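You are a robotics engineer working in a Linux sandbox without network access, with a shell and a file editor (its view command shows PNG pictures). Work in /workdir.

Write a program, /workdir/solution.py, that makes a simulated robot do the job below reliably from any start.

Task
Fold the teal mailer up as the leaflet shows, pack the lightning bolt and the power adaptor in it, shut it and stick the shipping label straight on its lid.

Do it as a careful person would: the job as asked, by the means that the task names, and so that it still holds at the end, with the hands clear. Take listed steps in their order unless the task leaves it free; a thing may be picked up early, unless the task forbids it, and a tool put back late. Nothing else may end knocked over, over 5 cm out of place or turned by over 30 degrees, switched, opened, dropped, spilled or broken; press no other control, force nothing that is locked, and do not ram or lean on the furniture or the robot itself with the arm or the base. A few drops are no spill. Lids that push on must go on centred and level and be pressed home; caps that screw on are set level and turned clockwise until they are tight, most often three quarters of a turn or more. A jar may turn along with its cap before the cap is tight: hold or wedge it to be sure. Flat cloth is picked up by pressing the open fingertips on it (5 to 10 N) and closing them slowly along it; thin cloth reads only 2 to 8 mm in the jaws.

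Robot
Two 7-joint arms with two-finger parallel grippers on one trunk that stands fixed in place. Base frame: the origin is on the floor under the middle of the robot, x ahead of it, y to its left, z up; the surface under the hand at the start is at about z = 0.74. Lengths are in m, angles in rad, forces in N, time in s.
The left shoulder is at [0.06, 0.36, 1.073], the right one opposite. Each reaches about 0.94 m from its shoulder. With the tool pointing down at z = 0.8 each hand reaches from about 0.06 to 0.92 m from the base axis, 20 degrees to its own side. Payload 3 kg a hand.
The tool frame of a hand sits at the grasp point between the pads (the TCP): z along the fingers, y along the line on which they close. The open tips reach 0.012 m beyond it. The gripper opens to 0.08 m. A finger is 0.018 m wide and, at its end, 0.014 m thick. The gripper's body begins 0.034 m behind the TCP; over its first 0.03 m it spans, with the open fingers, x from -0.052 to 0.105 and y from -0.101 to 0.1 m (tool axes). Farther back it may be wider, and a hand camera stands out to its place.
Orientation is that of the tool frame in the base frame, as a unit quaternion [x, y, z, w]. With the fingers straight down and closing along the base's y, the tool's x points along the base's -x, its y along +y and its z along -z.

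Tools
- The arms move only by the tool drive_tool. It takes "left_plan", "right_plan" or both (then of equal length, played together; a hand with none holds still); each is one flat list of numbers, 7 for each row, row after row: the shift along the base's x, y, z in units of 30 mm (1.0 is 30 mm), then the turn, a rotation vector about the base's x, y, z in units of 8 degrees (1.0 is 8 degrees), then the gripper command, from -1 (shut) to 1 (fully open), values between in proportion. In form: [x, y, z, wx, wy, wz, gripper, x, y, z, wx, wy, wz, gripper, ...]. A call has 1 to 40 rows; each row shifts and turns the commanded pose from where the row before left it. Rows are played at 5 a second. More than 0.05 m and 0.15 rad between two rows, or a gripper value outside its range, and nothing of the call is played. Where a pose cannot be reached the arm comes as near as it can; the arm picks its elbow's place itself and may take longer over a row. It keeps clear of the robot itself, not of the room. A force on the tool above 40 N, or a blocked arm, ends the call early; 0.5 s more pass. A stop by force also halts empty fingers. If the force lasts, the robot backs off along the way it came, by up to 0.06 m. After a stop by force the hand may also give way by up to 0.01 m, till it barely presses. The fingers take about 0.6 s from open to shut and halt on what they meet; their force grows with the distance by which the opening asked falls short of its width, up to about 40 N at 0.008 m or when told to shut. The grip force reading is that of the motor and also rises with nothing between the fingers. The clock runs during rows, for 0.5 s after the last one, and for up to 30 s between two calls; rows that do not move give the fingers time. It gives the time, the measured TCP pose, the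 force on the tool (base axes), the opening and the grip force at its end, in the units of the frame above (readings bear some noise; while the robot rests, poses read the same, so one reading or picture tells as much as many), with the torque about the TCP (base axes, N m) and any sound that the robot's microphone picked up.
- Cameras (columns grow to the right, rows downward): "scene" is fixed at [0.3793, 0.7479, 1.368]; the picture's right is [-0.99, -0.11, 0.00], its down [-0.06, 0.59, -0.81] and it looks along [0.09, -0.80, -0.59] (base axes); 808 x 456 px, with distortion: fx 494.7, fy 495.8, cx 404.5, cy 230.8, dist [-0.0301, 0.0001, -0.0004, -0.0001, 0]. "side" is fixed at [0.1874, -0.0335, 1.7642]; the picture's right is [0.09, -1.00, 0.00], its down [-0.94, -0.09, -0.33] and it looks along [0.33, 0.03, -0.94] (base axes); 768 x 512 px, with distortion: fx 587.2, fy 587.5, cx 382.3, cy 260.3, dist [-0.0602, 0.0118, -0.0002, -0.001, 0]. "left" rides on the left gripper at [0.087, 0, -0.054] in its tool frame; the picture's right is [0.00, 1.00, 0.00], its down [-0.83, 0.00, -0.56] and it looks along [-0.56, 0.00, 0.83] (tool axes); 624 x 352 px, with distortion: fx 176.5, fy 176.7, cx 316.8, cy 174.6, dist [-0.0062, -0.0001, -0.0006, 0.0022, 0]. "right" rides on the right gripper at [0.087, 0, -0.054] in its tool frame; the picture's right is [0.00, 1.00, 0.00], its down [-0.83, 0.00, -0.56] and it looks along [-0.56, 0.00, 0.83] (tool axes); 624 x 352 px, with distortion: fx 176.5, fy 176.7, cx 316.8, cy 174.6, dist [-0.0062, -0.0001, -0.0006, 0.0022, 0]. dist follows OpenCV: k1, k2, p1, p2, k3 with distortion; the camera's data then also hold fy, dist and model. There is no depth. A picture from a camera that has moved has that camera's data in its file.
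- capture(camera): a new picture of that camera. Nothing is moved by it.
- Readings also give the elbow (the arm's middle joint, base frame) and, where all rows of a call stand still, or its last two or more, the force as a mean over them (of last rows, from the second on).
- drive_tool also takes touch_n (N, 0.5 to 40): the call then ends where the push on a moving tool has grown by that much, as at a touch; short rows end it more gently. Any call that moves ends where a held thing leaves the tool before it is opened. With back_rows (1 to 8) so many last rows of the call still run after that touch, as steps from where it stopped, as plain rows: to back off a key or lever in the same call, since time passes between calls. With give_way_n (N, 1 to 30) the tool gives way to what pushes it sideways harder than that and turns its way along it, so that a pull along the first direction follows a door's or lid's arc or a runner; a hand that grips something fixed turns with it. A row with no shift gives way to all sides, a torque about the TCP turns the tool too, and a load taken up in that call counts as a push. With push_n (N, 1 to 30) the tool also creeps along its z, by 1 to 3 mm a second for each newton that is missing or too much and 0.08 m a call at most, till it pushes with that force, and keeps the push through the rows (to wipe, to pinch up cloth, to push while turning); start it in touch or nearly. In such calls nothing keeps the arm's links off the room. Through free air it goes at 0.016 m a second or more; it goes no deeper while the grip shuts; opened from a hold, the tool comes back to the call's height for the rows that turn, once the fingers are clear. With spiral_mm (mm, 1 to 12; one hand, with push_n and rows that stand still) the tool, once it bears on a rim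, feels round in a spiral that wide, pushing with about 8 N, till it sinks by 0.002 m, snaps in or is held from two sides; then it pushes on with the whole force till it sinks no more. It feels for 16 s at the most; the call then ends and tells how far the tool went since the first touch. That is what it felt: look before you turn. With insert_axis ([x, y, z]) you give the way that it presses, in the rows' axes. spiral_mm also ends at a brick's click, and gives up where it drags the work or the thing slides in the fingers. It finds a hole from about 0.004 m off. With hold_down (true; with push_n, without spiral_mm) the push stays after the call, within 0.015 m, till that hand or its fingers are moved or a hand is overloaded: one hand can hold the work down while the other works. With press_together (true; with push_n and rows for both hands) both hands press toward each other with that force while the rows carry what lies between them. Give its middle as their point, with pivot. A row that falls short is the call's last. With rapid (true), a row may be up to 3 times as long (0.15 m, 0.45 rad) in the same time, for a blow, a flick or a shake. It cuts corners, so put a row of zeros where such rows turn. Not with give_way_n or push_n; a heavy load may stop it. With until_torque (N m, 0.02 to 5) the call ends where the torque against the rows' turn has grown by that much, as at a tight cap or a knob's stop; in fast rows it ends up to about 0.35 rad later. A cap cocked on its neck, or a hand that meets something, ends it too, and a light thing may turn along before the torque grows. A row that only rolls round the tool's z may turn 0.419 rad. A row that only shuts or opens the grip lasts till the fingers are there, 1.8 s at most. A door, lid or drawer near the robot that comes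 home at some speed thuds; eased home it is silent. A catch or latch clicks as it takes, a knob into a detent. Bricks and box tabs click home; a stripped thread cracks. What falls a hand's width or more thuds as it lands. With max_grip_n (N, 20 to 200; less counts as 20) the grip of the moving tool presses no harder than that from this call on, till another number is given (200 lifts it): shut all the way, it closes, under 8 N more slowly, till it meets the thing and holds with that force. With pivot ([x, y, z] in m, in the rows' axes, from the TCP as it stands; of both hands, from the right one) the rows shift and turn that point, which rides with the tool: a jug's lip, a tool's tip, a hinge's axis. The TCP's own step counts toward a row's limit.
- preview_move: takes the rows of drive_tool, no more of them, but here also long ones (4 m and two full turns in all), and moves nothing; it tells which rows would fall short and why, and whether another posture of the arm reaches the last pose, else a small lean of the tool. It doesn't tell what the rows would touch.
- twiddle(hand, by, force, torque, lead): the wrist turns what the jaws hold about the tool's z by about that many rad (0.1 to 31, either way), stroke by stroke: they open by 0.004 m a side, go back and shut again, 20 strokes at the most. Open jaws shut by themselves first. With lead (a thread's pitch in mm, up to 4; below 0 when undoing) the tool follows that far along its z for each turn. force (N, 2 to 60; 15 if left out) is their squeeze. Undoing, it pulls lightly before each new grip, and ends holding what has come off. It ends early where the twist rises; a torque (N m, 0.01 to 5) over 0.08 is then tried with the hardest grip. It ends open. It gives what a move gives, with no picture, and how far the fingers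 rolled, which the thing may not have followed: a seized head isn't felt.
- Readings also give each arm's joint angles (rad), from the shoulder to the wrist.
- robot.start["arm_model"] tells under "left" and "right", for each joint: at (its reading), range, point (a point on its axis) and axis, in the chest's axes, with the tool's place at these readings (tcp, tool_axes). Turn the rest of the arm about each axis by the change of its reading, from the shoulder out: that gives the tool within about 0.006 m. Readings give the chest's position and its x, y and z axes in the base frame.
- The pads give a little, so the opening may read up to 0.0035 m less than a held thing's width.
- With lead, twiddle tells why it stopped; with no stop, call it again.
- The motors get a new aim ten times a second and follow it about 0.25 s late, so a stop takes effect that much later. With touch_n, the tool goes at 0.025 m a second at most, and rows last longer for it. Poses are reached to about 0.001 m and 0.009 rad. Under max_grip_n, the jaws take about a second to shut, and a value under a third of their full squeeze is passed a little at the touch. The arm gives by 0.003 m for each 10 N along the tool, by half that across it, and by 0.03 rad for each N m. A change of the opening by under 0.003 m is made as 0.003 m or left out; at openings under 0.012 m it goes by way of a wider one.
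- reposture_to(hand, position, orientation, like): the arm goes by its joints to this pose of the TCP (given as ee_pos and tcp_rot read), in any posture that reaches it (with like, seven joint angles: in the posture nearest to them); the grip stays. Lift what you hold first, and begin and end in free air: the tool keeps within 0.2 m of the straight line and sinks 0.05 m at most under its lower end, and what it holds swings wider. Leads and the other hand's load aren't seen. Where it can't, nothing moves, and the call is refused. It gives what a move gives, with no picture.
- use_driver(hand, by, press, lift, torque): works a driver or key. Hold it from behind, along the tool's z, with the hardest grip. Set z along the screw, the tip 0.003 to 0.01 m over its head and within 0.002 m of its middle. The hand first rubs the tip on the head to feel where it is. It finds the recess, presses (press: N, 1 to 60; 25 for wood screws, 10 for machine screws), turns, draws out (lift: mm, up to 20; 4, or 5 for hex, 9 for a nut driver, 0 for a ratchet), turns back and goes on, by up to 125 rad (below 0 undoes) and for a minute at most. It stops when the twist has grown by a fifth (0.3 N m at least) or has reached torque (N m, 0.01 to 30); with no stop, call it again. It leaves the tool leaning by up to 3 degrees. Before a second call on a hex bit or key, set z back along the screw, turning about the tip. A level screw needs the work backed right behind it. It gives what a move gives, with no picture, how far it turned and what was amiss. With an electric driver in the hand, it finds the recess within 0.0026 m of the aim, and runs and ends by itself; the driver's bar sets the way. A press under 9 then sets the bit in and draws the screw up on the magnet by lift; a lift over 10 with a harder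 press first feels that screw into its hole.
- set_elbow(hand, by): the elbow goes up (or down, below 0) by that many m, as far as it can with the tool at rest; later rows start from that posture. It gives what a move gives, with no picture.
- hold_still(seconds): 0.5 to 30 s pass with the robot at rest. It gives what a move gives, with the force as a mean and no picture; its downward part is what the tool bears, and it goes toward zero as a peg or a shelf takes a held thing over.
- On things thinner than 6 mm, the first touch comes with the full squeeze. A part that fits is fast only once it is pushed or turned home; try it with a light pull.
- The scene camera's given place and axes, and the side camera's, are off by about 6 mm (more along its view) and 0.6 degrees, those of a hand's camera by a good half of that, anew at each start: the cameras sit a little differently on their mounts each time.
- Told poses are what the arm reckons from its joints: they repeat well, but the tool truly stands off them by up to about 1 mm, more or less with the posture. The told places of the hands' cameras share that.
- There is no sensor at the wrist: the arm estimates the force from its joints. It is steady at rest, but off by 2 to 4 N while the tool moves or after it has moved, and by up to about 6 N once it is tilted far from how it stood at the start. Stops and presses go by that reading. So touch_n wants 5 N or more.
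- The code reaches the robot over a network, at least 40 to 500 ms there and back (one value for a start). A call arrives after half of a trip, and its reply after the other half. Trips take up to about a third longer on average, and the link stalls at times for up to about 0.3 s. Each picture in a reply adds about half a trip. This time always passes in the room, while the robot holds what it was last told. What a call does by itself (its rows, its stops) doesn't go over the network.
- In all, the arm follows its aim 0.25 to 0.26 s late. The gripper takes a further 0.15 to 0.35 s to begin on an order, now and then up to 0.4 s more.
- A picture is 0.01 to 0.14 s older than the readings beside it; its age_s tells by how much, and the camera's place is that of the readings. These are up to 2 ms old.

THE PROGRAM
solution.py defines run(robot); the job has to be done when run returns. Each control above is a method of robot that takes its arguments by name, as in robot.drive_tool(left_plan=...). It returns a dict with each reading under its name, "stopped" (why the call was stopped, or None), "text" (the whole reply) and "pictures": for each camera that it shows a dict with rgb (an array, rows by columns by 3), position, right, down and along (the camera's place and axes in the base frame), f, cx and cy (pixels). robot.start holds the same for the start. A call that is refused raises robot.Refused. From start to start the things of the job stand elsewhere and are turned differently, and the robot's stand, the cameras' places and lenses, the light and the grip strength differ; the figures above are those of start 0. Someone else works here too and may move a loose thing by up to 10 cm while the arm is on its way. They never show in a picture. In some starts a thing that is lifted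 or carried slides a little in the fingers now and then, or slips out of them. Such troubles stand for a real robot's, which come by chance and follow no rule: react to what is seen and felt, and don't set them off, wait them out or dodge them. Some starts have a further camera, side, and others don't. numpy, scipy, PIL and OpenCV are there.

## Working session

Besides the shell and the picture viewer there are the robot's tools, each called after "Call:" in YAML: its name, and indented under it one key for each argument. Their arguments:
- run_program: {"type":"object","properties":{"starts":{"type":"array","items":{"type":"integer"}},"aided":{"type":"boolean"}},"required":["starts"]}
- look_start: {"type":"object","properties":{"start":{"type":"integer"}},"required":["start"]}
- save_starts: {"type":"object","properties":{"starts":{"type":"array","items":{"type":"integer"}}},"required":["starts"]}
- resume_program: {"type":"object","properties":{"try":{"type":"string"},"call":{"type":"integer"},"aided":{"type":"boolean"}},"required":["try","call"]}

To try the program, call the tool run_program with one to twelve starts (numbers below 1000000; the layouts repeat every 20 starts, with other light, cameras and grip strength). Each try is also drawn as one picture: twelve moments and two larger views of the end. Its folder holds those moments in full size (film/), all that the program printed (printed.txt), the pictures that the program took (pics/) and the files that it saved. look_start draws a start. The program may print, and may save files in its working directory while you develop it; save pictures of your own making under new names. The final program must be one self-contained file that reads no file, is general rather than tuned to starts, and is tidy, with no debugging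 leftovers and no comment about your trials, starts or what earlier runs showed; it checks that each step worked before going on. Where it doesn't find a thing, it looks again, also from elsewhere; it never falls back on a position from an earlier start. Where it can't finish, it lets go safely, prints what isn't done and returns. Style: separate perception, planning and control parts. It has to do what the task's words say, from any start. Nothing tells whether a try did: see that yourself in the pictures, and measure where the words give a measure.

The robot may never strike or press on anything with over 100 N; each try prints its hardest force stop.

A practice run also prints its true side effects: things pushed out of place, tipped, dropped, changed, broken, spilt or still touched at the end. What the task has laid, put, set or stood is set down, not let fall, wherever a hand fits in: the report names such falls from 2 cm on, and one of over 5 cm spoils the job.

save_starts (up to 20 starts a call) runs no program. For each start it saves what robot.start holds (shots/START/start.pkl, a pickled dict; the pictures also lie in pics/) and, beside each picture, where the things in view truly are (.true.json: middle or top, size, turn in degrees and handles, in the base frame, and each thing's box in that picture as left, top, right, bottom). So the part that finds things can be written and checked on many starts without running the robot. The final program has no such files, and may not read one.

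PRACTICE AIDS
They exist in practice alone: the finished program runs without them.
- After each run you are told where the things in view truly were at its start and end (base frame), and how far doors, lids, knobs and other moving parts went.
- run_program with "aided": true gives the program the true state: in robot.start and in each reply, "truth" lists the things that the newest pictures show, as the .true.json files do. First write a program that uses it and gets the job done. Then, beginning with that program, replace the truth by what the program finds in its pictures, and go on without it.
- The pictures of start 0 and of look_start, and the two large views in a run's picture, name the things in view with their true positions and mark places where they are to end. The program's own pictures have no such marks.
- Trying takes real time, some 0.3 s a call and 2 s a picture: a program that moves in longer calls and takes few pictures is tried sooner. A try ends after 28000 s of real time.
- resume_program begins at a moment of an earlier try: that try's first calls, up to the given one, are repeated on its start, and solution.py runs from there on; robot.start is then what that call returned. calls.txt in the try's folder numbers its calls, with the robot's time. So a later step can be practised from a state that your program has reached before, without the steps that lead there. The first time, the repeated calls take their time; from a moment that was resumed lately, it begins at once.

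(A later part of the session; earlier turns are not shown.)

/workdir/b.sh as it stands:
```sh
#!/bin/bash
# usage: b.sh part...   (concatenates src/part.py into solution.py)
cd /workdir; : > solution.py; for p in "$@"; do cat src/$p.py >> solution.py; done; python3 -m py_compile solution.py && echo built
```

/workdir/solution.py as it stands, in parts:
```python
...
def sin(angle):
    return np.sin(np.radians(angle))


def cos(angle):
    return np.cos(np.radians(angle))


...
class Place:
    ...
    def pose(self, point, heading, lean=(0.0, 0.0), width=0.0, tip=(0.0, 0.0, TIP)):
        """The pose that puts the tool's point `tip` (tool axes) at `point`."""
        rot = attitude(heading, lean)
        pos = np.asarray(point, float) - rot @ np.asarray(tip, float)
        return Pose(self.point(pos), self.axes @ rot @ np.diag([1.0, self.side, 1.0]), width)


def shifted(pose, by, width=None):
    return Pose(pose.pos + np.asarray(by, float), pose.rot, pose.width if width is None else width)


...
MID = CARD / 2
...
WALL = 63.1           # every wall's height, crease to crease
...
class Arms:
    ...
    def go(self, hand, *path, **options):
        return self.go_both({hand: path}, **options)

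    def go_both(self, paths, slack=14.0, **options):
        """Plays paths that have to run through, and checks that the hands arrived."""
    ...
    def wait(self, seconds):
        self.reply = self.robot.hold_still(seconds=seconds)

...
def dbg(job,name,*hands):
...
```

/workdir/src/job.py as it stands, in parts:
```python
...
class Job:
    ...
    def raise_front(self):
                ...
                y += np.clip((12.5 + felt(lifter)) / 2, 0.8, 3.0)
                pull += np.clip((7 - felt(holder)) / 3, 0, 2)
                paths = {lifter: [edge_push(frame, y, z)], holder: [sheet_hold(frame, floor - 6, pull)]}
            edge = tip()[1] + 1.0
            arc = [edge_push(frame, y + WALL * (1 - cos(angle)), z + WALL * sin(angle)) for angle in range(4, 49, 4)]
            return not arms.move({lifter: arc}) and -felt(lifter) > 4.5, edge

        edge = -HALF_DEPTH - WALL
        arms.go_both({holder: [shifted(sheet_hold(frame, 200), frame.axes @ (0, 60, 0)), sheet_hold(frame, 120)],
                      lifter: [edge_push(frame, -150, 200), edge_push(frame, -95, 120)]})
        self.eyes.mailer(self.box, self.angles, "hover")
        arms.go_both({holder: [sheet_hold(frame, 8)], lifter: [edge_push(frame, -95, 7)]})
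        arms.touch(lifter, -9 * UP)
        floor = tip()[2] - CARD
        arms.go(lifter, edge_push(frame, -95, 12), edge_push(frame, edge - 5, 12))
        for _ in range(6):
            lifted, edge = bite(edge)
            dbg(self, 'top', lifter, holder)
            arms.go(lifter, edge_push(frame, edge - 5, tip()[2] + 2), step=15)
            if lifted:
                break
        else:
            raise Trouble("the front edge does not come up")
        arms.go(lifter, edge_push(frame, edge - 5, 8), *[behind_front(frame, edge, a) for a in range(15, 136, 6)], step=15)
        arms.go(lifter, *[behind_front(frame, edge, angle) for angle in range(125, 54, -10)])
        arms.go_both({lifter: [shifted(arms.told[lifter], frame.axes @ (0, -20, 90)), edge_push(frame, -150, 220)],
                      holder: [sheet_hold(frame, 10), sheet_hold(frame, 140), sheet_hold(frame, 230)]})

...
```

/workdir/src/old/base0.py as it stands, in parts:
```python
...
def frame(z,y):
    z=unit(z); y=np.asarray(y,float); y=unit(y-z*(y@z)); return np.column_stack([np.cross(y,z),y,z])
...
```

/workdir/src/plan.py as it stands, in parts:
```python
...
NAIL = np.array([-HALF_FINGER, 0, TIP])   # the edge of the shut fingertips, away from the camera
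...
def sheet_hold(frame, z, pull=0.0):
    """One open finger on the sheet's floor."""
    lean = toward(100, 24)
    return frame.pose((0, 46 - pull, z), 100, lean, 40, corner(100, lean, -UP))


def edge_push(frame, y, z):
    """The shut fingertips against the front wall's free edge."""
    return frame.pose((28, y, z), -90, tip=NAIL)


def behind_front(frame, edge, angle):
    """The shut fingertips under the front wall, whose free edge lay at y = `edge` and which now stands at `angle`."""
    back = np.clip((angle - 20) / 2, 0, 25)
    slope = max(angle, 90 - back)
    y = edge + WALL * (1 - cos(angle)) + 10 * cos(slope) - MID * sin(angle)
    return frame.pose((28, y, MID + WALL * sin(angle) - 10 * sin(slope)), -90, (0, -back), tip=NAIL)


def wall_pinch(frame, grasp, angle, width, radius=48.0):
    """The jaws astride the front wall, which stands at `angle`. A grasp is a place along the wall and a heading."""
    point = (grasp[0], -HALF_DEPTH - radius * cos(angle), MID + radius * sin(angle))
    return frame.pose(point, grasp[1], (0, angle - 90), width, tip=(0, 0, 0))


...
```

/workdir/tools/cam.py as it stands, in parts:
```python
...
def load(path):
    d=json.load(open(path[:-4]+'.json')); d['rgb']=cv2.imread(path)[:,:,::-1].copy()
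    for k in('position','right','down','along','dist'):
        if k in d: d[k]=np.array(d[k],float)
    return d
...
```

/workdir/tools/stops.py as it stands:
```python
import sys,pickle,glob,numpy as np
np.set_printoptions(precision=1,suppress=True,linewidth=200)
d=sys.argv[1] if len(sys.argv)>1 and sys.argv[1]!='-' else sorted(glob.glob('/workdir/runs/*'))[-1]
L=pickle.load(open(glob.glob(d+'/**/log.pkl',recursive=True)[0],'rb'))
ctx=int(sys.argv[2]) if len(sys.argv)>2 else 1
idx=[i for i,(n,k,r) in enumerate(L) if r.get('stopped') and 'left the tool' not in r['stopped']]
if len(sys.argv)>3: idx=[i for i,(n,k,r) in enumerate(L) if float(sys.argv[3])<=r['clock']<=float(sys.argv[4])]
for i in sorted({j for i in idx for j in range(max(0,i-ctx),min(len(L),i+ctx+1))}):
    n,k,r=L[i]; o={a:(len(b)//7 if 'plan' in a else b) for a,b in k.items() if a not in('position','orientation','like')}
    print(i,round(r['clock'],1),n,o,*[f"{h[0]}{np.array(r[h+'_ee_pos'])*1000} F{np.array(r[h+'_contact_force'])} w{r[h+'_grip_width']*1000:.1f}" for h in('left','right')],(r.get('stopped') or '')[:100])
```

Call:
run_program:
  starts: [16]
  aided: true

```text
start 16: the program ran to its end; ended at 49 s after 24 calls; force stops 1, the hardest at 40 N; side effects: order box is still touched; order box front is still touched; picture: runs/066_start16/film.png
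truly, at the start (base frame, m): teal mailer middle [0.423, 0.002, 0.741], turned -82.0 degrees; lightning bolt middle [0.537, 0.267, 0.748], turned -145.0 degrees; teal mailer inside top [0.427, 0.002, 0.743], turned -82.0 degrees; power adaptor middle [0.549, 0.404, 0.751], turned 160.0 degrees; shipping label middle [0.602, -0.355, 0.815], turned -65.0 degrees; label feeder middle [0.637, -0.339, 0.777], turned -65.0 degrees; teal mailer left lid wing middle [0.582, 0.13, 0.741], turned to 0.0 degrees (shut 90.0, open 0.0); teal mailer right back ear middle [0.525, -0.1, 0.741], turned to 0.0 degrees (shut 90.0, open 0.0); teal mailer right inner wall middle [0.45, -0.191, 0.741], turned to 0.0 degrees (shut 90.0, open 0.0); teal mailer right wall top middle [0.445, -0.157, 0.741], turned to 0.0 degrees (shut 90.0, open 0.0); teal mailer left back ear middle [0.493, 0.127, 0.741], turned to 0.0 degrees (shut 90.0, open 0.0); teal mailer right lid wing middle [0.611, -0.079, 0.741], turned to 0.0 degrees (shut 90.0, open 0.0); teal mailer right outer wall middle [0.44, -0.122, 0.741], turned to -0.0 degrees (shut 90.0, open 0.0); teal mailer left inner wall middle [0.397, 0.194, 0.741], turned to 0.0 degrees (shut 90.0, open 0.0); pink neon reel middle [0.875, 0.38, 0.758], turned 12.0 degrees; teal mailer left wall top middle [0.401, 0.16, 0.741], turned to 0.0 degrees (shut 90.0, open 0.0)
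truly, at the end (base frame, m): teal mailer middle [0.433, 0.001, 0.745], turned -81.0 degrees; lightning bolt middle [0.537, 0.267, 0.748], turned -145.0 degrees; teal mailer inside top [0.437, 0.002, 0.746], turned -81.0 degrees; power adaptor middle [0.549, 0.404, 0.751], turned 160.0 degrees; shipping label middle [0.602, -0.355, 0.815], turned -65.0 degrees; teal mailer front wall middle [0.356, -0.011, 0.771], turned to 42.9 degrees (shut 90.0, open 0.0); teal mailer back wall middle [0.52, 0.015, 0.742], turned to 3.7 degrees (shut 90.0, open 0.0); teal mailer right front ear middle [0.375, -0.124, 0.771], turned to 0.0 degrees (shut 90.0, open 0.0); teal mailer right back ear middle [0.536, -0.098, 0.742], turned to 0.0 degrees (shut 90.0, open 0.0); teal mailer right outer wall middle [0.453, -0.122, 0.745], turned to 0.1 degrees (shut 90.0, open 0.0); teal mailer left back ear middle [0.5, 0.129, 0.742], turned to 0.1 degrees (shut 90.0, open 0.0); teal mailer left outer wall middle [0.413, 0.125, 0.745], turned to 0.5 degrees (shut 90.0, open 0.0); teal mailer lid middle [0.605, 0.029, 0.742], turned to 0.0 degrees (shut 90.0, open 0.0); teal mailer left front ear middle [0.338, 0.103, 0.771], turned to 0.0 degrees (shut 90.0, open 0.0); teal mailer right wall top middle [0.458, -0.156, 0.745], turned to -0.0 degrees (shut 90.0, open 0.0); teal mailer left wall top middle [0.407, 0.159, 0.746], turned to -0.0 degrees (shut 90.0, open 0.0)
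truly, parts that move: teal mailer left lid wing turns from 90 (shut) to 0 (open) degrees: 0 at the start, 0 to 0 on the way, 0 at the end; teal mailer right back ear turns from 90 (shut) to 0 (open) degrees: 0 at the start, 0 to 0 on the way, 0 at the end; teal mailer right inner wall turns from 90 (shut) to 0 (open) degrees: 0 at the start, 0 to 0 on the way, 0 at the end; teal mailer right wall top turns from 90 (shut) to 0 (open) degrees: 0 at the start, 0 to 0 on the way, -0 at the end; teal mailer left back ear turns from 90 (shut) to 0 (open) degrees: 0 at the start, 0 to 0.1 on the way, 0.1 at the end; teal mailer right lid wing turns from 90 (shut) to 0 (open) degrees: 0 at the start, 0 to 0 on the way, 0 at the end; teal mailer right outer wall turns from 90 (shut) to 0 (open) degrees: -0 at the start, -0 to 0.2 on the way, 0.1 at the end; teal mailer left inner wall turns from 90 (shut) to 0 (open) degrees: 0 at the start, 0 to 0 on the way, 0 at the end
9 #9 ==== 0 front box [423.   2. 740.] -82.0: l[-183.5   25.2  331.1] w0.0 F[ 1.1 -0.1  1.1] J[ 0.7 -0.5 -0.3  2.6  0.3  0.9 -1.4] r[183.1 -25.7 330.4] w0.0 F[ 1.5 -1.7  1.8] J[ 0.7 -0.5 -0.4  2.6  0.2  0.9 -1.3] box[0. 0. 1.] -82/0 
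26 #16 in: r[  28.2 -133.2   11.9] w0.0 F[  0.9 -18.2   5. ] J[ 0.6  0.4  0.2  2.7 -0.5  0.1  1.2] l[ 1.  41.6 17.6] w39.8 F[-3.9  4.  18.7] J[ 0.8  0.6 -0.2  2.   0.6  0.8 -2.7] box[ 1. -0.  1.] -82/0 
29 #17 top: r[  28.4 -105.5   59.2] w0.0 F[-1.5 -1.2 -0.8] J[ 0.5  0.3  0.4  2.7 -0.4  0.3  1. ] l[ 1.1 41.6 17.6] w39.8 F[-4.   3.  19.5] J[ 0.8  0.6 -0.2  2.   0.6  0.8 -2.7] box[ 1. -0.  1.] -82/0 
35 #19 in: r[  28.7 -131.1   13.1] w0.0 F[-0.6 -1.1  0.2] J[ 0.7  0.4  0.1  2.7 -0.5  0.1  1.2] l[ 1.6 40.3 17.6] w39.8 F[-6.8  1.7 20.4] J[ 0.8  0.6 -0.2  2.   0.6  0.8 -2.7] box[ 1. -0.  1.] -82/0 
37 #20 in: r[  27.9 -128.7   12.4] w0.0 F[ 0.2 -2.3  0.5] J[ 0.6  0.4  0.2  2.6 -0.5  0.1  1.2] l[ 1.7 40.3 17.6] w39.8 F[-4.1  6.3 18.4] J[ 0.8  0.6 -0.2  2.   0.6  0.8 -2.7] box[ 1. -0.  1.] -82/0 
39 #21 in: r[  28.  -128.6   12.5] w0.0 F[ -0.3 -10.    2.4] J[ 0.6  0.4  0.2  2.6 -0.5  0.1  1.2] l[ 1.7 40.2 17.6] w39.8 F[-3.9  6.6 18. ] J[ 0.8  0.6 -0.2  2.   0.6  0.8 -2.7] box[ 1. -0.  1.] -82/0 
40 #22 in: r[  28.2 -128.5   12.5] w0.0 F[  1.  -13.1   3.4] J[ 0.6  0.4  0.2  2.6 -0.5  0.1  1.2] l[ 1.8 40.2 17.6] w39.8 F[-3.6  6.9 17.8] J[ 0.8  0.6 -0.2  2.   0.6  0.8 -2.7] box[ 1. -0.  1.] -82/0 
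44 #23 top: r[  29.  -106.3   60.2] w0.0 F[  1.9 -11.    3.9] J[ 0.4  0.3  0.4  2.7 -0.4  0.3  1. ] l[ 1.9 41.3 17.7] w40.0 F[-2.7  9.2 17.4] J[ 0.8  0.6 -0.2  2.   0.6  0.8 -2.7] box[2. 1. 1.] -82/0 f=46
TROUBLE a move was stopped: stopped in row 14 (left hand): the force on the tool passed its limit at 40 N (the readings are from after the stop); th
left_joint angles: [0.841, 0.644, -0.195, 2.012, 0.63, 0.84, -2.66] | right_joint angles: [1.785, 0.489, -0.986, 2.621, -1.276, -0.161, 2.066] | right joints allow a turn about the tool's z of: [2.443, -6.283] | stops so far: 1, the hardest at 40 N | stopped in row 14 (left hand): the force on the tool passed its limit at 40 N (the readings are from after the stop); the commanded pose is now the measured one
49 #25 trouble: l[ 2.2 40.8 19.7] w40.3 F[-0.8  0.4  7.7] J[ 0.8  0.6 -0.2  2.   0.6  0.8 -2.7] r[  28.2 -101.8   57. ] w0.0 F[ 1.7 -2.3  0.1] J[ 1.8  0.5 -1.   2.6 -1.3 -0.2  2.1] box[1. 9. 5.] -81/4 b=4 f=43
```

View /workdir/runs/066_start16/film.png

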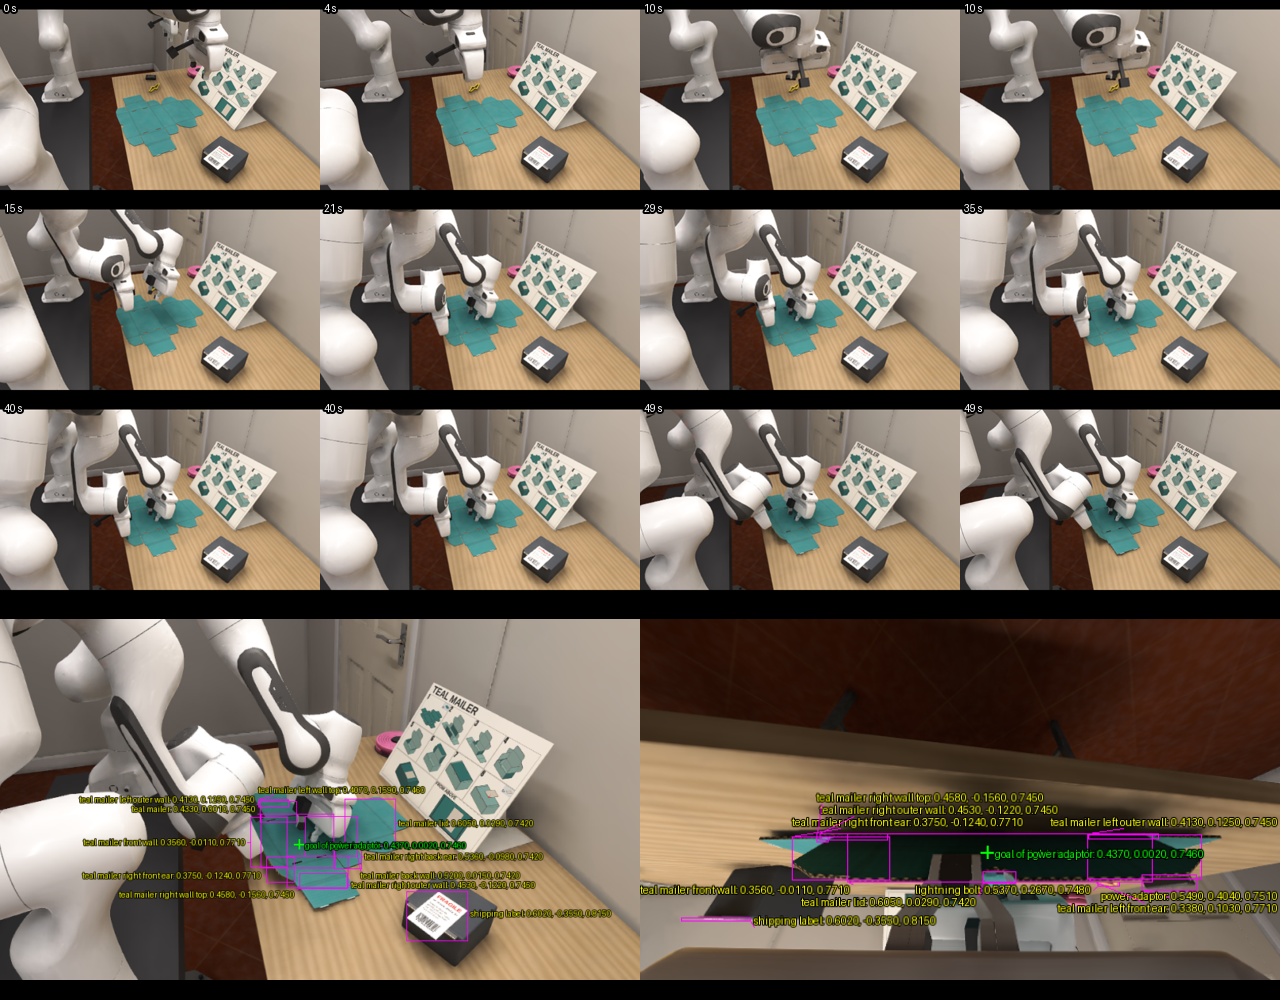

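```bash
cd /workdir; python3 tools/stops.py - 2; for r in 019_start6 020_start6 021_start3 021_start6 022_start16 023_start16; do echo == $r; cut -c1-200 runs/$r/printed.txt | grep -v '^[0-9]* in' | head -14; done
```

```text
== 019_start6
floor 0.40000000000002345
15 5: r[  27.3 -111.6   49.9] w0.0 F[0.4 0.6 0.1] l[-17.5  35.7  17.5] w40.0 F[-1.8 -3.7 14.2] box[1. 2. 1.] -78/0 
16 rel: box[1. 2. 1.] -78/0 
21 3: r[  27.8 -109.8   50. ] w0.0 F[ 1.  -0.9 -1.3] l[-17.4  36.   17.5] w40.0 F[-1.5 -2.8 13.2] box[1. 2. 1.] -78/0 
22 rel: box[1. 2. 1.] -78/0 
28 8: r[  27.7 -109.4   50.3] w0.0 F[ 0.9 -0.1 -0.7] l[-17.4  36.   17.5] w40.0 F[-1.4 -2.6 12.5] box[1. 2. 1.] -78/0 
29 rel: box[1. 2. 1.] -78/0 
== 020_start6
floor 0.3000000000000007
15 12: r[  27.1 -123.    24.7] w0.0 F[-0.6 -0.7 -0.9] l[-17.6  35.4  17.4] w40.0 F[-1.8 -3.  16.9] box[1. 1. 1.] -78/0 
16 rel: box[1. 1. 1.] -78/0 
0.1
21 24: r[  27.1 -116.7   37.7] w0.0 F[-0.9 -0.  -0.4] l[-17.4  36.5  17.5] w40.0 F[-0.6 -0.3 15.3] box[2. 3. 1.] -78/0 
22 rel: box[2. 3. 1.] -78/0 
-0.0
28 36: r[  26.5 -106.8   48.8] w0.0 F[ 1.2 -0.7 -2.3] l[-17.5  37.7  17.6] w39.8 F[ 0.5  2.9 13.5] box[2. 5. 1.] -77/0 
29 rel: box[2. 5. 1.] -77/0 
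0.0
35 36: r[  27.9 -109.    48.9] w0.0 F[  4.5 -11.7   2.9] l[-17.7  38.6  17.7] w39.6 F[ 0.1  5.1 13. ] box[2. 7. 1.] -76/0 fw=35
36 rel: box[2. 6. 1.] -76/0 fw=12
11.8
== 021_start3
floor -0.09999999999997833
5.3 8.3 8.9 10.1 11.0 18 in: r[  28.5 -125.7   12. ] w0.0 F[  1.7 -11.    6. ] l[-19.3  37.1  17.4] w40.0 F[-0.  -3.2 21.8] box[0. 3. 1.] -86/0 
21 40: r[  27.9 -105.6   52.2] w0.0 F[-0.4 -0.8 -0.4] l[-19.2  39.1  17.3] w39.8 F[ 0.8  1.7 20.2] box[0. 5. 1.] -85/0 fw=2
22 rel: box[0. 5. 1.] -85/0 fw=2
2.2
3.0 9.5 12.6 28 in: r[  27.6 -122.9   12.1] w0.0 F[ -0.6 -12.6   6.9] l[-19.2  39.1  17.3] w39.8 F[ 1.4  2.4 19.5] box[0. 5. 1.] -85/0 fw=2
30 40: r[  28.7 -106.6   51.6] w0.0 F[  2.3 -12.1   3. ] l[-19.5  39.8  17.4] w39.8 F[ 1.7  3.6 19. ] box[1. 6. 1.] -85/0 fw=42
31 rel: box[1. 6. 1.] -85/0 fw=16
15.5
== 021_start6
floor 0.3000000000000007
3.4 7.2 8.6 10.2 11.3 18 in: r[  28.  -124.8   11.9] w0.0 F[  1.  -11.3   1.3] l[-17.8  36.4  17.6] w40.0 F[-1.7 -1.6 17.9] box[1. 3. 1.] -78/0 
21 40: r[  28.3 -108.8   52.6] w0.0 F[ 1.8 -9.8  1.2] l[-17.8  37.9  17.5] w39.8 F[-1.   2.  16.6] box[1. 5. 1.] -78/0 fw=40
22 rel: box[1. 5. 1.] -78/0 fw=14
14.4
== 022_start16
TROUBLE a move was stopped: stopped in row 3 (left hand): the force on the tool passed its limit at 40 N (the readings are from after the stop); the
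clock: 18.3
left_ee_pos: [0.4582, 0.0261, 0.7581]
left_tcp_rot: [0.923, 0.32, -0.201, 0.071]
left_contact_force: [0.4, 0.8, 5.4]
left_moment: [0.01, 0.36, 0.29]
left_grip_width: 0.0398
left_grip_force: 0.0
left_joint angles: [0.155, 0.63, 0.443, 2.185, 0.279, 0.546, -2.187]
left_elbow: [0.2979, 0.2869, 1.2838]
right_ee_pos: [0.3017, -0.0439, 0.7526]
right_tcp_rot: [-0.072, 0.997, -0.002, -0.001]
right_contact_force: 
18 trouble: l[-19.   38.2  18.1] w39.8 F[-0.7  0.5  5.4] r[  28.6 -126.5   12.6] w0.0 F[-1.2 -1.5  0.2] box[0. 2. 1.] -82/0 
== 023_start16
8.2 14.5 19 in: r[  28.4 -127.6   12.4] w0.0 F[  2.1 -14.5   7.3] l[-18.6  38.4  17.7] w39.8 F[-1.4  5.8 18.9] box[ 1. -0.  1.] -82/0 
22 top: r[  29.1 -105.    59.9] w0.0 F[  3.7 -15.7   9.2] box[1. 2. 1.] -81/0 fw=47
29 over: r[ 28.  -75.1  57.6] w0.0 F[-1.3 -7.8 11.2] l[-18.6  39.4  17.9] w39.5 F[-1.5  6.9 18.8] box[1. 2. 1.] -81/0 fw=80
32 free: r[  28.4 -116.8  152.3] w0.0 F[-0.7 -0.7 -0.5] l[-18.6  37.8 154.2] w39.8 F[0.  0.3 0.6] box[1. 2. 2.] -81/0 fw=39
35 seen: box[0. 0. 2.] -81/0 fw=39
5.2
42 pinched: r[ 60.3 -82.1  48.1] w5.2 F[0.6 1.  7.6] box[-0. 16.  1.] -81/0 fw=46
TROUBLE a move was stopped: stopped in row 7 (right hand): the force on the tool passed its limit at 40 N (the readings are from after the stop); th
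clock: 44.9
left_ee_pos: [0.3803, 0.3292, 1.0001]
left_tcp_rot: [0.707, 0.708, 0.0, -0.001]
left_contact_force: [0.5, -1.9, -0.9]
left_moment: [0.19, 0.17, 0.1]
left_grip_width: 0.0Traceback (most recent call last):
  File "/workdir/tools/stops.py", line 10, in <module>
    print(i,round(r['clock'],1),n,o,*[f"{h[0]}{np.array(r[h+'_ee_pos'])*1000} F{np.array(r[h+'_contact_force'])} w{r[h+'_grip_width']*1000:.1f}" for h in('left','right')],(r.get('stopped') or '')[:100])
                  ~^^^^^^^^^
KeyError: 'clock'
```

```bash
cd /workdir; ls -la --time-style=full-iso runs/066_start16 | cut -c24-; ls -la --time-style=full-iso solution.py | cut -c24-
python3 - <<'E'
s=open('/workdir/src/plan.py').read()
s=s.replace("frame.pose((0, 46 - pull, z), 100","frame.pose((0, 24 - pull, z), 100")
old=s[s.index("def behind_front"):s.index("def wall_pinch")]
new='''def behind_front(frame, edge, angle):
    """The shut fingertips behind the front wall, whose free edge lay at y = `edge` and which now stands at `angle`.

    At low angles they rise faster than that edge does, or it would jam against them."""
    back = np.interp(angle, (50, 100), (0, 15))
    below = np.interp(angle, (20, 55, 90), (16, 7, 10))
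    slope = max(angle, 90 - back)
    y = edge + WALL * (1 - cos(angle)) + below * cos(slope) - MID * sin(angle)
    return frame.pose((28, y, MID + WALL * sin(angle) - below * sin(slope)), -90, (0, -back), tip=NAIL)


'''
open('/workdir/src/plan.py','w').write(s.replace(old,new))
s=open('/workdir/src/job.py').read()
s=s.replace("""arms.go_both({holder: [shifted(sheet_hold(frame, 200), frame.axes @ (0, 60, 0)), sheet_hold(frame, 120)],
                      lifter: [edge_push(frame, -150, 200), edge_push(frame, -95, 120)]})""","""arms.go_both({holder: [sheet_hold(frame, 220, -60), sheet_hold(frame, 120, -30)],
                      lifter: [edge_push(frame, -150, 220), edge_push(frame, -95, 120)]})""")
s=s.replace("arms.go_both({holder: [sheet_hold(frame, 8)], lifter: [edge_push(frame, -95, 7)]})","arms.go_both({holder: [sheet_hold(frame, 20, -30)], lifter: [edge_push(frame, -90, 7)]})")
s=s.replace("arms.go(lifter, edge_push(frame, -95, 12), edge_push(frame, edge - 5, 12))","arms.go(lifter, edge_push(frame, -90, 12), edge_push(frame, edge - 5, 12))\n        arms.go(holder, sheet_hold(frame, 8))")
s=s.replace("""edge_push(frame, edge - 5, 8), *[behind_front(frame, edge, a) for a in range(15, 136, 6)], step=15)
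        arms.go(lifter, *[behind_front(frame, edge, angle) for angle in range(125, 54, -10)])""","""edge_push(frame, edge - 5, 7), *[behind_front(frame, edge, a) for a in range(20, 111, 5)], step=15)
        arms.wait(3)
        dbg(self, 'over', lifter, holder)
        arms.go(lifter, *[behind_front(frame, edge, angle) for angle in range(100, 54, -10)])""")
s=s.replace("holder: [sheet_hold(frame, 10), sheet_hold(frame, 140), sheet_hold(frame, 230)]})","holder: [sheet_hold(frame, 10), sheet_hold(frame, 140), sheet_hold(frame, 230, -60)]})")
open('/workdir/src/job.py','w').write(s)
s=open('/workdir/tools/stops.py').read()
s=s.replace("ctx=int","L=[(n,k,r if 'left_ee_pos' in r else {**[x for x in L[:i] if 'left_ee_pos' in x[2]][-1][2],'stopped':None}) for i,(n,k,r) in enumerate(L)]\nctx=int")
open('/workdir/tools/stops.py','w').write(s)
E
./b.sh geo card plan ctl job dev true m1
```

```text
nt    4096 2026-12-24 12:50:14.177217665 +0000 .
nt    4096 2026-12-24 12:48:14.957212636 +0000 ..
nt     464 1970-01-01 00:00:00.000000000 +0000 calls.txt
nt    4096 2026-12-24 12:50:14.157217664 +0000 film
nt 1355420 1970-01-01 00:00:00.000000000 +0000 film.png
nt   50671 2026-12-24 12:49:47.053521356 +0000 log.pkl
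nt 3032502 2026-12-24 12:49:47.053958806 +0000 looks.pkl
nt    4096 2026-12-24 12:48:43.373406888 +0000 pics
nt    2420 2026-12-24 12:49:47.045216520 +0000 printed.txt
nt   51534 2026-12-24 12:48:14.963042867 +0000 solution.py
t 51534 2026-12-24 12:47:39.841211155 +0000 solution.py
built
```

Call:
run_program:
  starts: [16]
  aided: true

```text
start 16: the program ran to its end; ended at 181 s after 76 calls; force stops 0; side effects: none; picture: runs/067_start16/film.png
truly, at the start (base frame, m): teal mailer middle [0.423, 0.002, 0.741], turned -82.0 degrees; lightning bolt middle [0.537, 0.267, 0.748], turned -145.0 degrees; teal mailer inside top [0.427, 0.002, 0.743], turned -82.0 degrees; power adaptor middle [0.549, 0.404, 0.751], turned 160.0 degrees; shipping label middle [0.602, -0.355, 0.815], turned -65.0 degrees; label feeder middle [0.637, -0.339, 0.777], turned -65.0 degrees; teal mailer left lid wing middle [0.582, 0.13, 0.741], turned to 0.0 degrees (shut 90.0, open 0.0); teal mailer right back ear middle [0.525, -0.1, 0.741], turned to 0.0 degrees (shut 90.0, open 0.0); teal mailer right inner wall middle [0.45, -0.191, 0.741], turned to 0.0 degrees (shut 90.0, open 0.0); teal mailer right wall top middle [0.445, -0.157, 0.741], turned to 0.0 degrees (shut 90.0, open 0.0); teal mailer left back ear middle [0.493, 0.127, 0.741], turned to 0.0 degrees (shut 90.0, open 0.0); teal mailer right lid wing middle [0.611, -0.079, 0.741], turned to 0.0 degrees (shut 90.0, open 0.0); teal mailer right outer wall middle [0.44, -0.122, 0.741], turned to -0.0 degrees (shut 90.0, open 0.0); teal mailer left inner wall middle [0.397, 0.194, 0.741], turned to 0.0 degrees (shut 90.0, open 0.0); pink neon reel middle [0.875, 0.38, 0.758], turned 12.0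 degrees; teal mailer left wall top middle [0.401, 0.16, 0.741], turned to 0.0 degrees (shut 90.0, open 0.0)
truly, at the end (base frame, m): teal mailer middle [0.392, 0.0, 0.741], turned -89.0 degrees; lightning bolt middle [0.537, 0.267, 0.748], turned -145.0 degrees; teal mailer inside top [0.396, 0.0, 0.743], turned -89.0 degrees; power adaptor middle [0.549, 0.404, 0.751], turned 160.0 degrees; shipping label middle [0.602, -0.355, 0.815], turned -65.0 degrees; teal mailer right front ear middle [0.333, -0.116, 0.771], turned to -0.9 degrees (shut 90.0, open 0.0); teal mailer right lid wing middle [0.467, -0.105, 0.859], turned to 0.0 degrees (shut 90.0, open 0.0); teal mailer right inner wall middle [0.394, -0.194, 0.742], turned to -0.0 degrees (shut 90.0, open 0.0); teal mailer right wall top middle [0.394, -0.16, 0.742], turned to 0.0 degrees (shut 90.0, open 0.0); teal mailer left lid wing middle [0.465, 0.106, 0.859], turned to 0.3 degrees (shut 90.0, open 0.0); teal mailer tuck flap middle [0.476, 0.0, 0.94], turned to -0.7 degrees (shut 90.0, open 0.0); teal mailer right outer wall middle [0.394, -0.125, 0.742], turned to 0.0 degrees (shut 90.0, open 0.0); teal mailer right back ear middle [0.456, -0.115, 0.771], turned to -1.4 degrees (shut 90.0, open 0.0); teal mailer lid middle [0.466, 0.0, 0.858], turned to 2.4 degrees (shut 90.0, open 0.0); teal mailer front wall middle [0.332, -0.001, 0.772], turned to 82.6 degrees (shut 90.0, open 0.0); teal mailer back wall middle [0.454, 0.0, 0.773], turned to 80.5 degrees (shut 90.0, open 0.0)
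truly, parts that move: teal mailer left lid wing turns from 90 (shut) to 0 (open) degrees: 0 at the start, 0 to 0.5 on the way, 0.3 at the end; teal mailer right back ear turns from 90 (shut) to 0 (open) degrees: 0 at the start, -15 to 0 on the way, -1.4 at the end; teal mailer right inner wall turns from 90 (shut) to 0 (open) degrees: 0 at the start, 0 to 0 on the way, -0 at the end; teal mailer right wall top turns from 90 (shut) to 0 (open) degrees: 0 at the start, 0 to 0 on the way, 0 at the end; teal mailer left back ear turns from 90 (shut) to 0 (open) degrees: 0 at the start, -15 to 0 on the way, -1.4 at the end; teal mailer right lid wing turns from 90 (shut) to 0 (open) degrees: 0 at the start, 0 to 0 on the way, 0 at the end; teal mailer right outer wall turns from 90 (shut) to 0 (open) degrees: -0 at the start, -0 to -0 on the way, 0 at the end; teal mailer left inner wall turns from 90 (shut) to 0 (open) degrees: 0 at the start, 0 to 0.3 on the way, 0.2 at the end
:
50 #29 option right (-30, 180) 0.42 [-0.7  0.9  1.9  2.6 -1.5  1.3 -2.8]:
50 #29 option left (60, 0) 0.26 [-0.9  0.9  2.   2.7 -1.4  1.4  0.6]:
50 #29 option left (60, 180) 0.26 [-0.9  0.9  2.   2.7 -1.4  1.4 -2.6]:
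50 #29 option left (-30, 0) 0.51 [-0.5  0.7  1.8  2.4 -1.3  1.4  0.6]:
50 #29 option left (-30, 180) 0.51 [-0.5  0.7  1.8  2.4 -1.3  1.4 -2.5]:
76 #37 carried: r[ 59.9 -96.   27.9] w2.6 F[-0.  -2.4  2.3] J[ 0.2 -0.5  0.8  2.9 -0.7  0.3  0. ] box[-0. -1. -1.] -90/18 f=33
97 #44 125: r[ 60.7 -96.6  27.5] w2.6 F[ 2.  -0.7 -1.6] J[ 0.2 -0.5  0.8  2.9 -0.7  0.3  0. ] l[-116.7  -22.   114. ] w2.6 F[-3.6  4.3  7.2] J[ 0.7 -0.1 -0.6  2.7  1.6  1.4 -2.9] box[ 1. -1.  1.] -90/15 f=36 l=3
112 #50 laid: r[  60.  -104.4  121.5] w29.6 F[-1.3 -0.2  0.6] J[ 0.  -0.1  0.9  2.8 -1.1  0.3  0.4] l[-235.9  173.8  318. ] w50.2 F[1.2 2.8 4.6] J[ 0.5  0.3 -0.7  2.2  1.5  1.8 -1.7] box[-0. -1.  1.] -90/0 b=58 f=60
115 #55 ==== 2 walls box [389.   0. 740.] -90.0: l[-185.4    1.   329.9] w0.0 F[0.4 1.  0.9] J[ 0.5 -0.6 -0.1  2.7  0.3  0.9 -1.4] r[185.6   0.3 329.8] w0.0 F[ 0.6 -2.2  0.3] J[ 0.8 -0.7 -0.4  2.7  0.1  0.9 -1.2] box[0. 0. 1.] -90/0 b=58 f=60
141 #63 over: l[-202.8    0.7   15.3] w80.0 F[-2.9 -3.8 18.3] J[ 0.4  0.3  0.   2.8 -0.1  0.  -1.1] r[30.6 21.9 44.8] w0.0 F[1.  4.3 8.7] J[ 1.1  0.5 -0.4  2.3  0.6  0.7 -2.9] box[-0. -3.  1.] -91/0 b=143 f=59 lbe=-15 l=3 rbe=-15
161 #67 over: l[-202.7    1.5   15. ] w79.8 F[-1.8 -1.7 17.1] J[ 0.4  0.3  0.   2.8 -0.1  0.  -1. ] r[ 30.5 -19.3  46.7] w0.0 F[ 1.7 -4.8 10.5] J[ 0.9  0.3 -0.   2.5  0.   0.3  0.8] box[1. 4. 1.] -89/0 b=81 f=143 lfe=-14 l=2 rfe=-14
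173 #75 ==== 3 left side box [392.   0. 740.] -89.0: l[-184.9    0.1  330.2] w0.0 F[0.6 0.4 2.5] J[ 0.5 -0.6 -0.1  2.7  0.4  0.9 -1.4] r[185.   -6.4 330.5] w0.0 F[ 1.8 -1.4 -1.2] J[ 1.2 -0.9 -0.8  2.7 -0.3  0.9 -0.9] box[0. 0. 1.] -89/0 b=80 f=83 l=2
TROUBLE the right hand fell short of its pose
left_joint angles: [0.473, -0.63, -0.115, 2.723, 0.36, 0.927, -1.395] | right_joint angles: [-0.698, -1.724, 1.187, 3.033, 1.646, 1.937, -2.08] | right hand out of reach, approached as far as the arm can: row 4 (row 4: joint 2, 4 at its end (1 is at the shoulder); short by 0.04 m and 0.0 rad) | right joints allow a turn about the tool's z of: [4.014, -1.396]
181 #77 trouble: l[-185.2    0.5  330.1] w0.0 F[-0.1  1.9  1.3] J[ 0.5 -0.6 -0.1  2.7  0.4  0.9 -1.4] r[187.5 -85.9 219.9] w23.9 F[ 0.2 -0.2  1. ] J[-0.7 -1.7  1.2  3.   1.6  1.9 -2.1] box[0. 0. 1.] -89/0 b=80 f=83 l=2
```

```bash
cd /workdir; cat > tools/tl.py <<'E'
import sys,pickle,glob,numpy as np
np.set_printoptions(precision=1,suppress=True,linewidth=200)
d=sys.argv[1] if sys.argv[1]!='-' else sorted(glob.glob('/workdir/runs/*'))[-1]
L=pickle.load(open(d+'/log.pkl','rb')); a,b=int(sys.argv[2]),int(sys.argv[3]); last=None
for i,(n,k,r) in enumerate(L):
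    if 'left_ee_pos' not in r: continue
    if a<=i<=b:
        hs=[h for h in('left','right') if h+'_plan' in k or k.get('hand')==h]
        o={x:(len(v)//7 if 'plan' in x else np.array(v) if x=='like' else v) for x,v in k.items() if x not in('position','orientation','hand')}
        print(i,round(r['clock']),n[:6],*[f'{x[:6]}={v}' for x,v in o.items()],*[f"{h[0]}{(np.array(r[h+'_ee_pos'])*1000).round()} F{np.array(r[h+'_contact_force'])} w{r[h+'_grip_width']*1000:.1f} J{np.array(r[h+'_joint angles'])}" for h in hs],(r.get('stopped') or '')[:90])
E
python3 tools/tl.py - 28 56;  python3 tools/tl.py - 70 80; head -12 runs/067_start16/printed.txt | cut -c1-230; ls -l --time-style=full-iso runs/067_start16/pics/*.png | awk '{print substr($7,1,8),$9}' | sed 's#runs/067_start16/pics/##' | tr '\n' ' '; ls -l --time-style=full-iso runs/067_start16/ | awk '{print substr($7,1,8),$9}'; python3 - <<'E'
import pickle
L=pickle.load(open('/workdir/runs/067_start16/log.pkl','rb'))
for n,k,r in L:
    if n=='reposture_to': print([l for l in r['text'].split('\n') if not l.startswith(('left_','right_','chest'))])
E
```

```text
29 56 drive_ left_p=7 l[ 379.  480. 1080.] F[-0.3 -1.2 -0.6] w0.0 J[ 0.2 -0.8 -0.5  2.7 -0.4  1.2 -1.6] 
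30 62 repost like=[-1.1  1.1  2.   2.8 -1.5  1.4  0.2] r[310. -75. 984.] F[-0.4 -0.8  1. ] w0.0 J[-1.1  1.1  2.   2.8 -1.5  1.3  0.2] 
31 64 drive_ right_=3 r[310. -75. 853.] F[-1.5 -0.6  0.1] w40.0 J[-0.8  0.2  1.6  2.8 -1.8  0.5  0.7] 
34 68 drive_ right_=2 r[351. -70. 782.] F[0.4 1.3 1.5] w40.0 J[-0.3  0.6  1.   2.6 -2.1  0.8  0.8] 
35 70 drive_ right_=2 r[351. -70. 782.] F[-0.2  0.6  3.1] w2.6 J[-0.3  0.6  1.   2.6 -2.1  0.8  0.8] 
36 76 drive_ right_=27 r[335. -60. 983.] F[-1.7  0.   2.9] w2.6 J[ 0.2 -0.5  0.8  2.9 -0.7  0.3  0. ] 
37 81 drive_ left_p=19 l[606. 246. 978.] F[3.  0.2 2.5] w80.1 J[ 0.4  0.6 -0.6  2.1  1.6  1.9 -0.7] 
40 85 drive_ left_p=7 l[606. 116. 878.] F[2.8 1.6 6.9] w80.1 J[ 0.5  0.7 -0.5  2.   1.8  1.8 -0.8] 
41 87 drive_ left_p=2 l[606. 116. 878.] F[3.1 1.  6.9] w2.6 J[ 0.5  0.7 -0.5  2.   1.8  1.8 -0.8] 
42 93 drive_ left_p=25 l[ 430.  117. 1046.] F[6.7 4.  5.7] w2.6 J[ 0.7 -0.1 -0.6  2.7  1.6  1.4 -2.9] 
43 97 hold_s second=3 
44 100 drive_ left_p=12 l[ 564.  116. 1019.] F[ 0.8 -1.3  5.2] w2.6 J[ 0.7  0.3 -0.6  2.3  1.7  1.7 -1.8] 
45 102 drive_ left_p=2 l[ 564.  116. 1019.] F[ 1.3 -1.8  5.5] w50.2 J[ 0.7  0.3 -0.6  2.3  1.7  1.7 -1.8] 
46 104 drive_ left_p=4 l[ 563.  236. 1059.] F[ 3.3 -0.3  6. ] w50.2 J[ 0.5  0.3 -0.7  2.2  1.5  1.8 -1.7] 
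47 108 drive_ right_=13 r[315. -60. 787.] F[-0.9  0.7  1.9] w2.6 J[ 0.   0.4  0.7  2.6 -1.7  0.5  0.8] 
48 110 drive_ right_=2 r[315. -60. 787.] F[-0.9  0.6  1.4] w29.6 J[ 0.   0.4  0.7  2.6 -1.7  0.5  0.8] 
49 112 drive_ right_=2 r[286. -60. 862.] F[-0.2  1.3  0.6] w29.6 J[ 0.  -0.1  0.9  2.8 -1.1  0.3  0.4] 
50 115 drive_ right_=12 left_p=12 l[ 390.  185. 1070.] F[ 1.  -0.4  0.9] w0.0 J[ 0.5 -0.6 -0.1  2.7  0.3  0.9 -1.4] r[ 389. -186. 1070.] F[-2.2 -0.6  0.3] w0.0 J[ 0.8 -0.7 -0.4  2.7  0.1  0.9 -1.2] 
55 122 drive_ left_p=13 right_=13 l[389. 203. 902.] F[-0.4 -0.5  0.1] w79.8 J[ 0.4 -0.2  0.1  2.8  0.   0.5 -1.2] r[ 630. -190. 1012.] F[-2.5 -0.3  1.9] w0.0 J[ 1.   0.3 -0.8  2.   0.2  1.  -3. ] 
70 173 drive_ right_=9 left_p=9 l[ 389.  185. 1070.] F[ 0.4 -0.6  2.5] w0.0 J[ 0.5 -0.6 -0.1  2.7  0.4  0.9 -1.4] r[ 389. -185. 1070.] F[-1.4 -1.8 -1.2] w0.0 J[ 1.2 -0.9 -0.8  2.7 -0.3  0.9 -0.9] 
75 179 repost like=[ 0.   0.7  0.9  2.6 -1.6  0.9  0.3] r[ 309. -275. 1044.] F[-3.2  0.4  3.2] w0.0 J[ 0.1 -1.1 -0.   3.   0.5  1.1 -1.7] 
76 181 drive_ right_=6 r[ 309. -189.  960.] F[-0.2 -0.2  1. ] w23.9 J[-0.7 -1.7  1.2  3.   1.6  1.9 -2.1] 
9 #9 ==== 0 front box [423.   2. 740.] -82.0: l[-183.3   25.4  330.6] w0.0 F[0.7 0.7 2.1] J[ 0.6 -0.5 -0.3  2.6  0.2  0.9 -1.3] r[183.1 -26.4 330.8] w0.0 F[1.  0.4 1.6] J[ 0.7 -0.5 -0.4  2.6  0.2  0.9 -1.3] box[0. 0. 1.] -82/0 
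26 #17 in: r[  27.7 -128.2   12.4] w0.0 F[-1.2 -7.9  2.2] J[ 0.6  0.4  0.2  2.6 -0.5  0.1  1.2] l[ 0.7 19.8 17.6] w40.0 F[-6.1  2.2 20.4] J[ 0.9  0.6 -0.2  2.1  0.7  0.8 -2.7] box[0. 0. 1.] -82/0 
28 #18 in: r[  27.7 -128.1   12.4] w0.0 F[ -1.4 -13.4   4. ] J[ 0.6  0.4  0.2  2.6 -0.5  0.1  1.2] l[ 0.6 19.7 17.6] w40.0 F[-3.2  6.9 18.2] J[ 0.9  0.6 -0.2  2.1  0.7  0.8 -2.7] box[0. 0. 1.] -82/0 
32 #19 top: r[  28.7 -111.6   55.1] w0.0 F[ -1.2 -14.9   4.4] J[ 0.5  0.3  0.4  2.7 -0.4  0.2  1. ] l[ 0.9 20.2 17.7] w40.0 F[-2.3  7.8 17.3] J[ 0.9  0.6 -0.2  2.1  0.7  0.8 -2.7] box[1. 1. 1.] -82/0 f=40
42 #22 over: r[ 27.5 -56.1  56.6] w0.0 F[-2.3 -4.4  2.9] J[ 0.9  0.3 -0.2  2.5 -1.   0.1  1.6] l[ 1.1 20.  17.6] w40.0 F[-3.3  6.  18.3] J[ 0.9  0.6 -0.2  2.1  0.7  0.8 -2.7] box[1. 1. 1.] -82/0 f=106
50 #29 ==== 1 back box [423.   1. 740.] -82.0: l[-183.5   24.5  331.1] w0.0 F[1.3 0.1 1.3] J[ 0.7 -0.5 -0.3  2.6  0.2  0.9 -1.3] r[182.7 -30.6 324.8] w0.0 F[-0.6 -1.7  0.5] J[ 0.8 -0.6 -0.4  2.7  0.2  0.9 -1.3] box[0. 0. 2.] -82/0
50 #29 option right (60, 0) 0.19 [-1.1  1.1  2.   2.8 -1.5  1.4  0.2]:
50 #29 option right (60, 180) 0.19 [-1.1  1.1  2.   2.8 -1.5  1.4 -2.9]:
50 #29 option right (-30, 0) 0.42 [-0.7  0.9  1.9  2.6 -1.5  1.3  0.4]:
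50 #29 option right (-30, 180) 0.42 [-0.7  0.9  1.9  2.6 -1.5  1.3 -2.8]:
50 #29 option left (60, 0) 0.26 [-0.9  0.9  2.   2.7 -1.4  1.4  0.6]:
50 #29 option left (60, 180) 0.26 [-0.9  0.9  2.   2.7 -1.4  1.4 -2.6]:
00:00:00 000_left.png 00:00:00 000_right.png 00:00:00 000_scene.png 00:00:00 000_side.png 00:00:00 002_left.png 00:00:00 003_right.png 00:00:00 004_scene.png 00:00:00 005_side.png 00:00:00 007_left.png 00:00:00 009_right.png 00:00:00 011_left.png 00:00:00 013_right.png 00:00:00 033_left.png 00:00:00 034_right.png 00:00:00 035_scene.png 00:00:00 036_side.png 00:00:00 041_left.png 00:00:00 042_right.png 00:00:00 049_left.png 00:00:00 051_right.png 00:00:00 068_left.png 00:00:00 069_right.png 00:00:00 070_scene.png 00:00:00 071_side.png 00:00:00 073_left.png 00:00:00 074_right.png 00:00:00 094_left.png 00:00:00 095_right.png 00:00:00 096_scene.png 00:00:00 097_side.png  
00:00:00 calls.txt
12:58:55 film
00:00:00 film.png
12:58:40 log.pkl
12:58:40 looks.pkl
12:58:35 pics
12:58:40 printed.txt
12:52:35 solution.py
['clock: 62.1']
['clock: 178.9']
```

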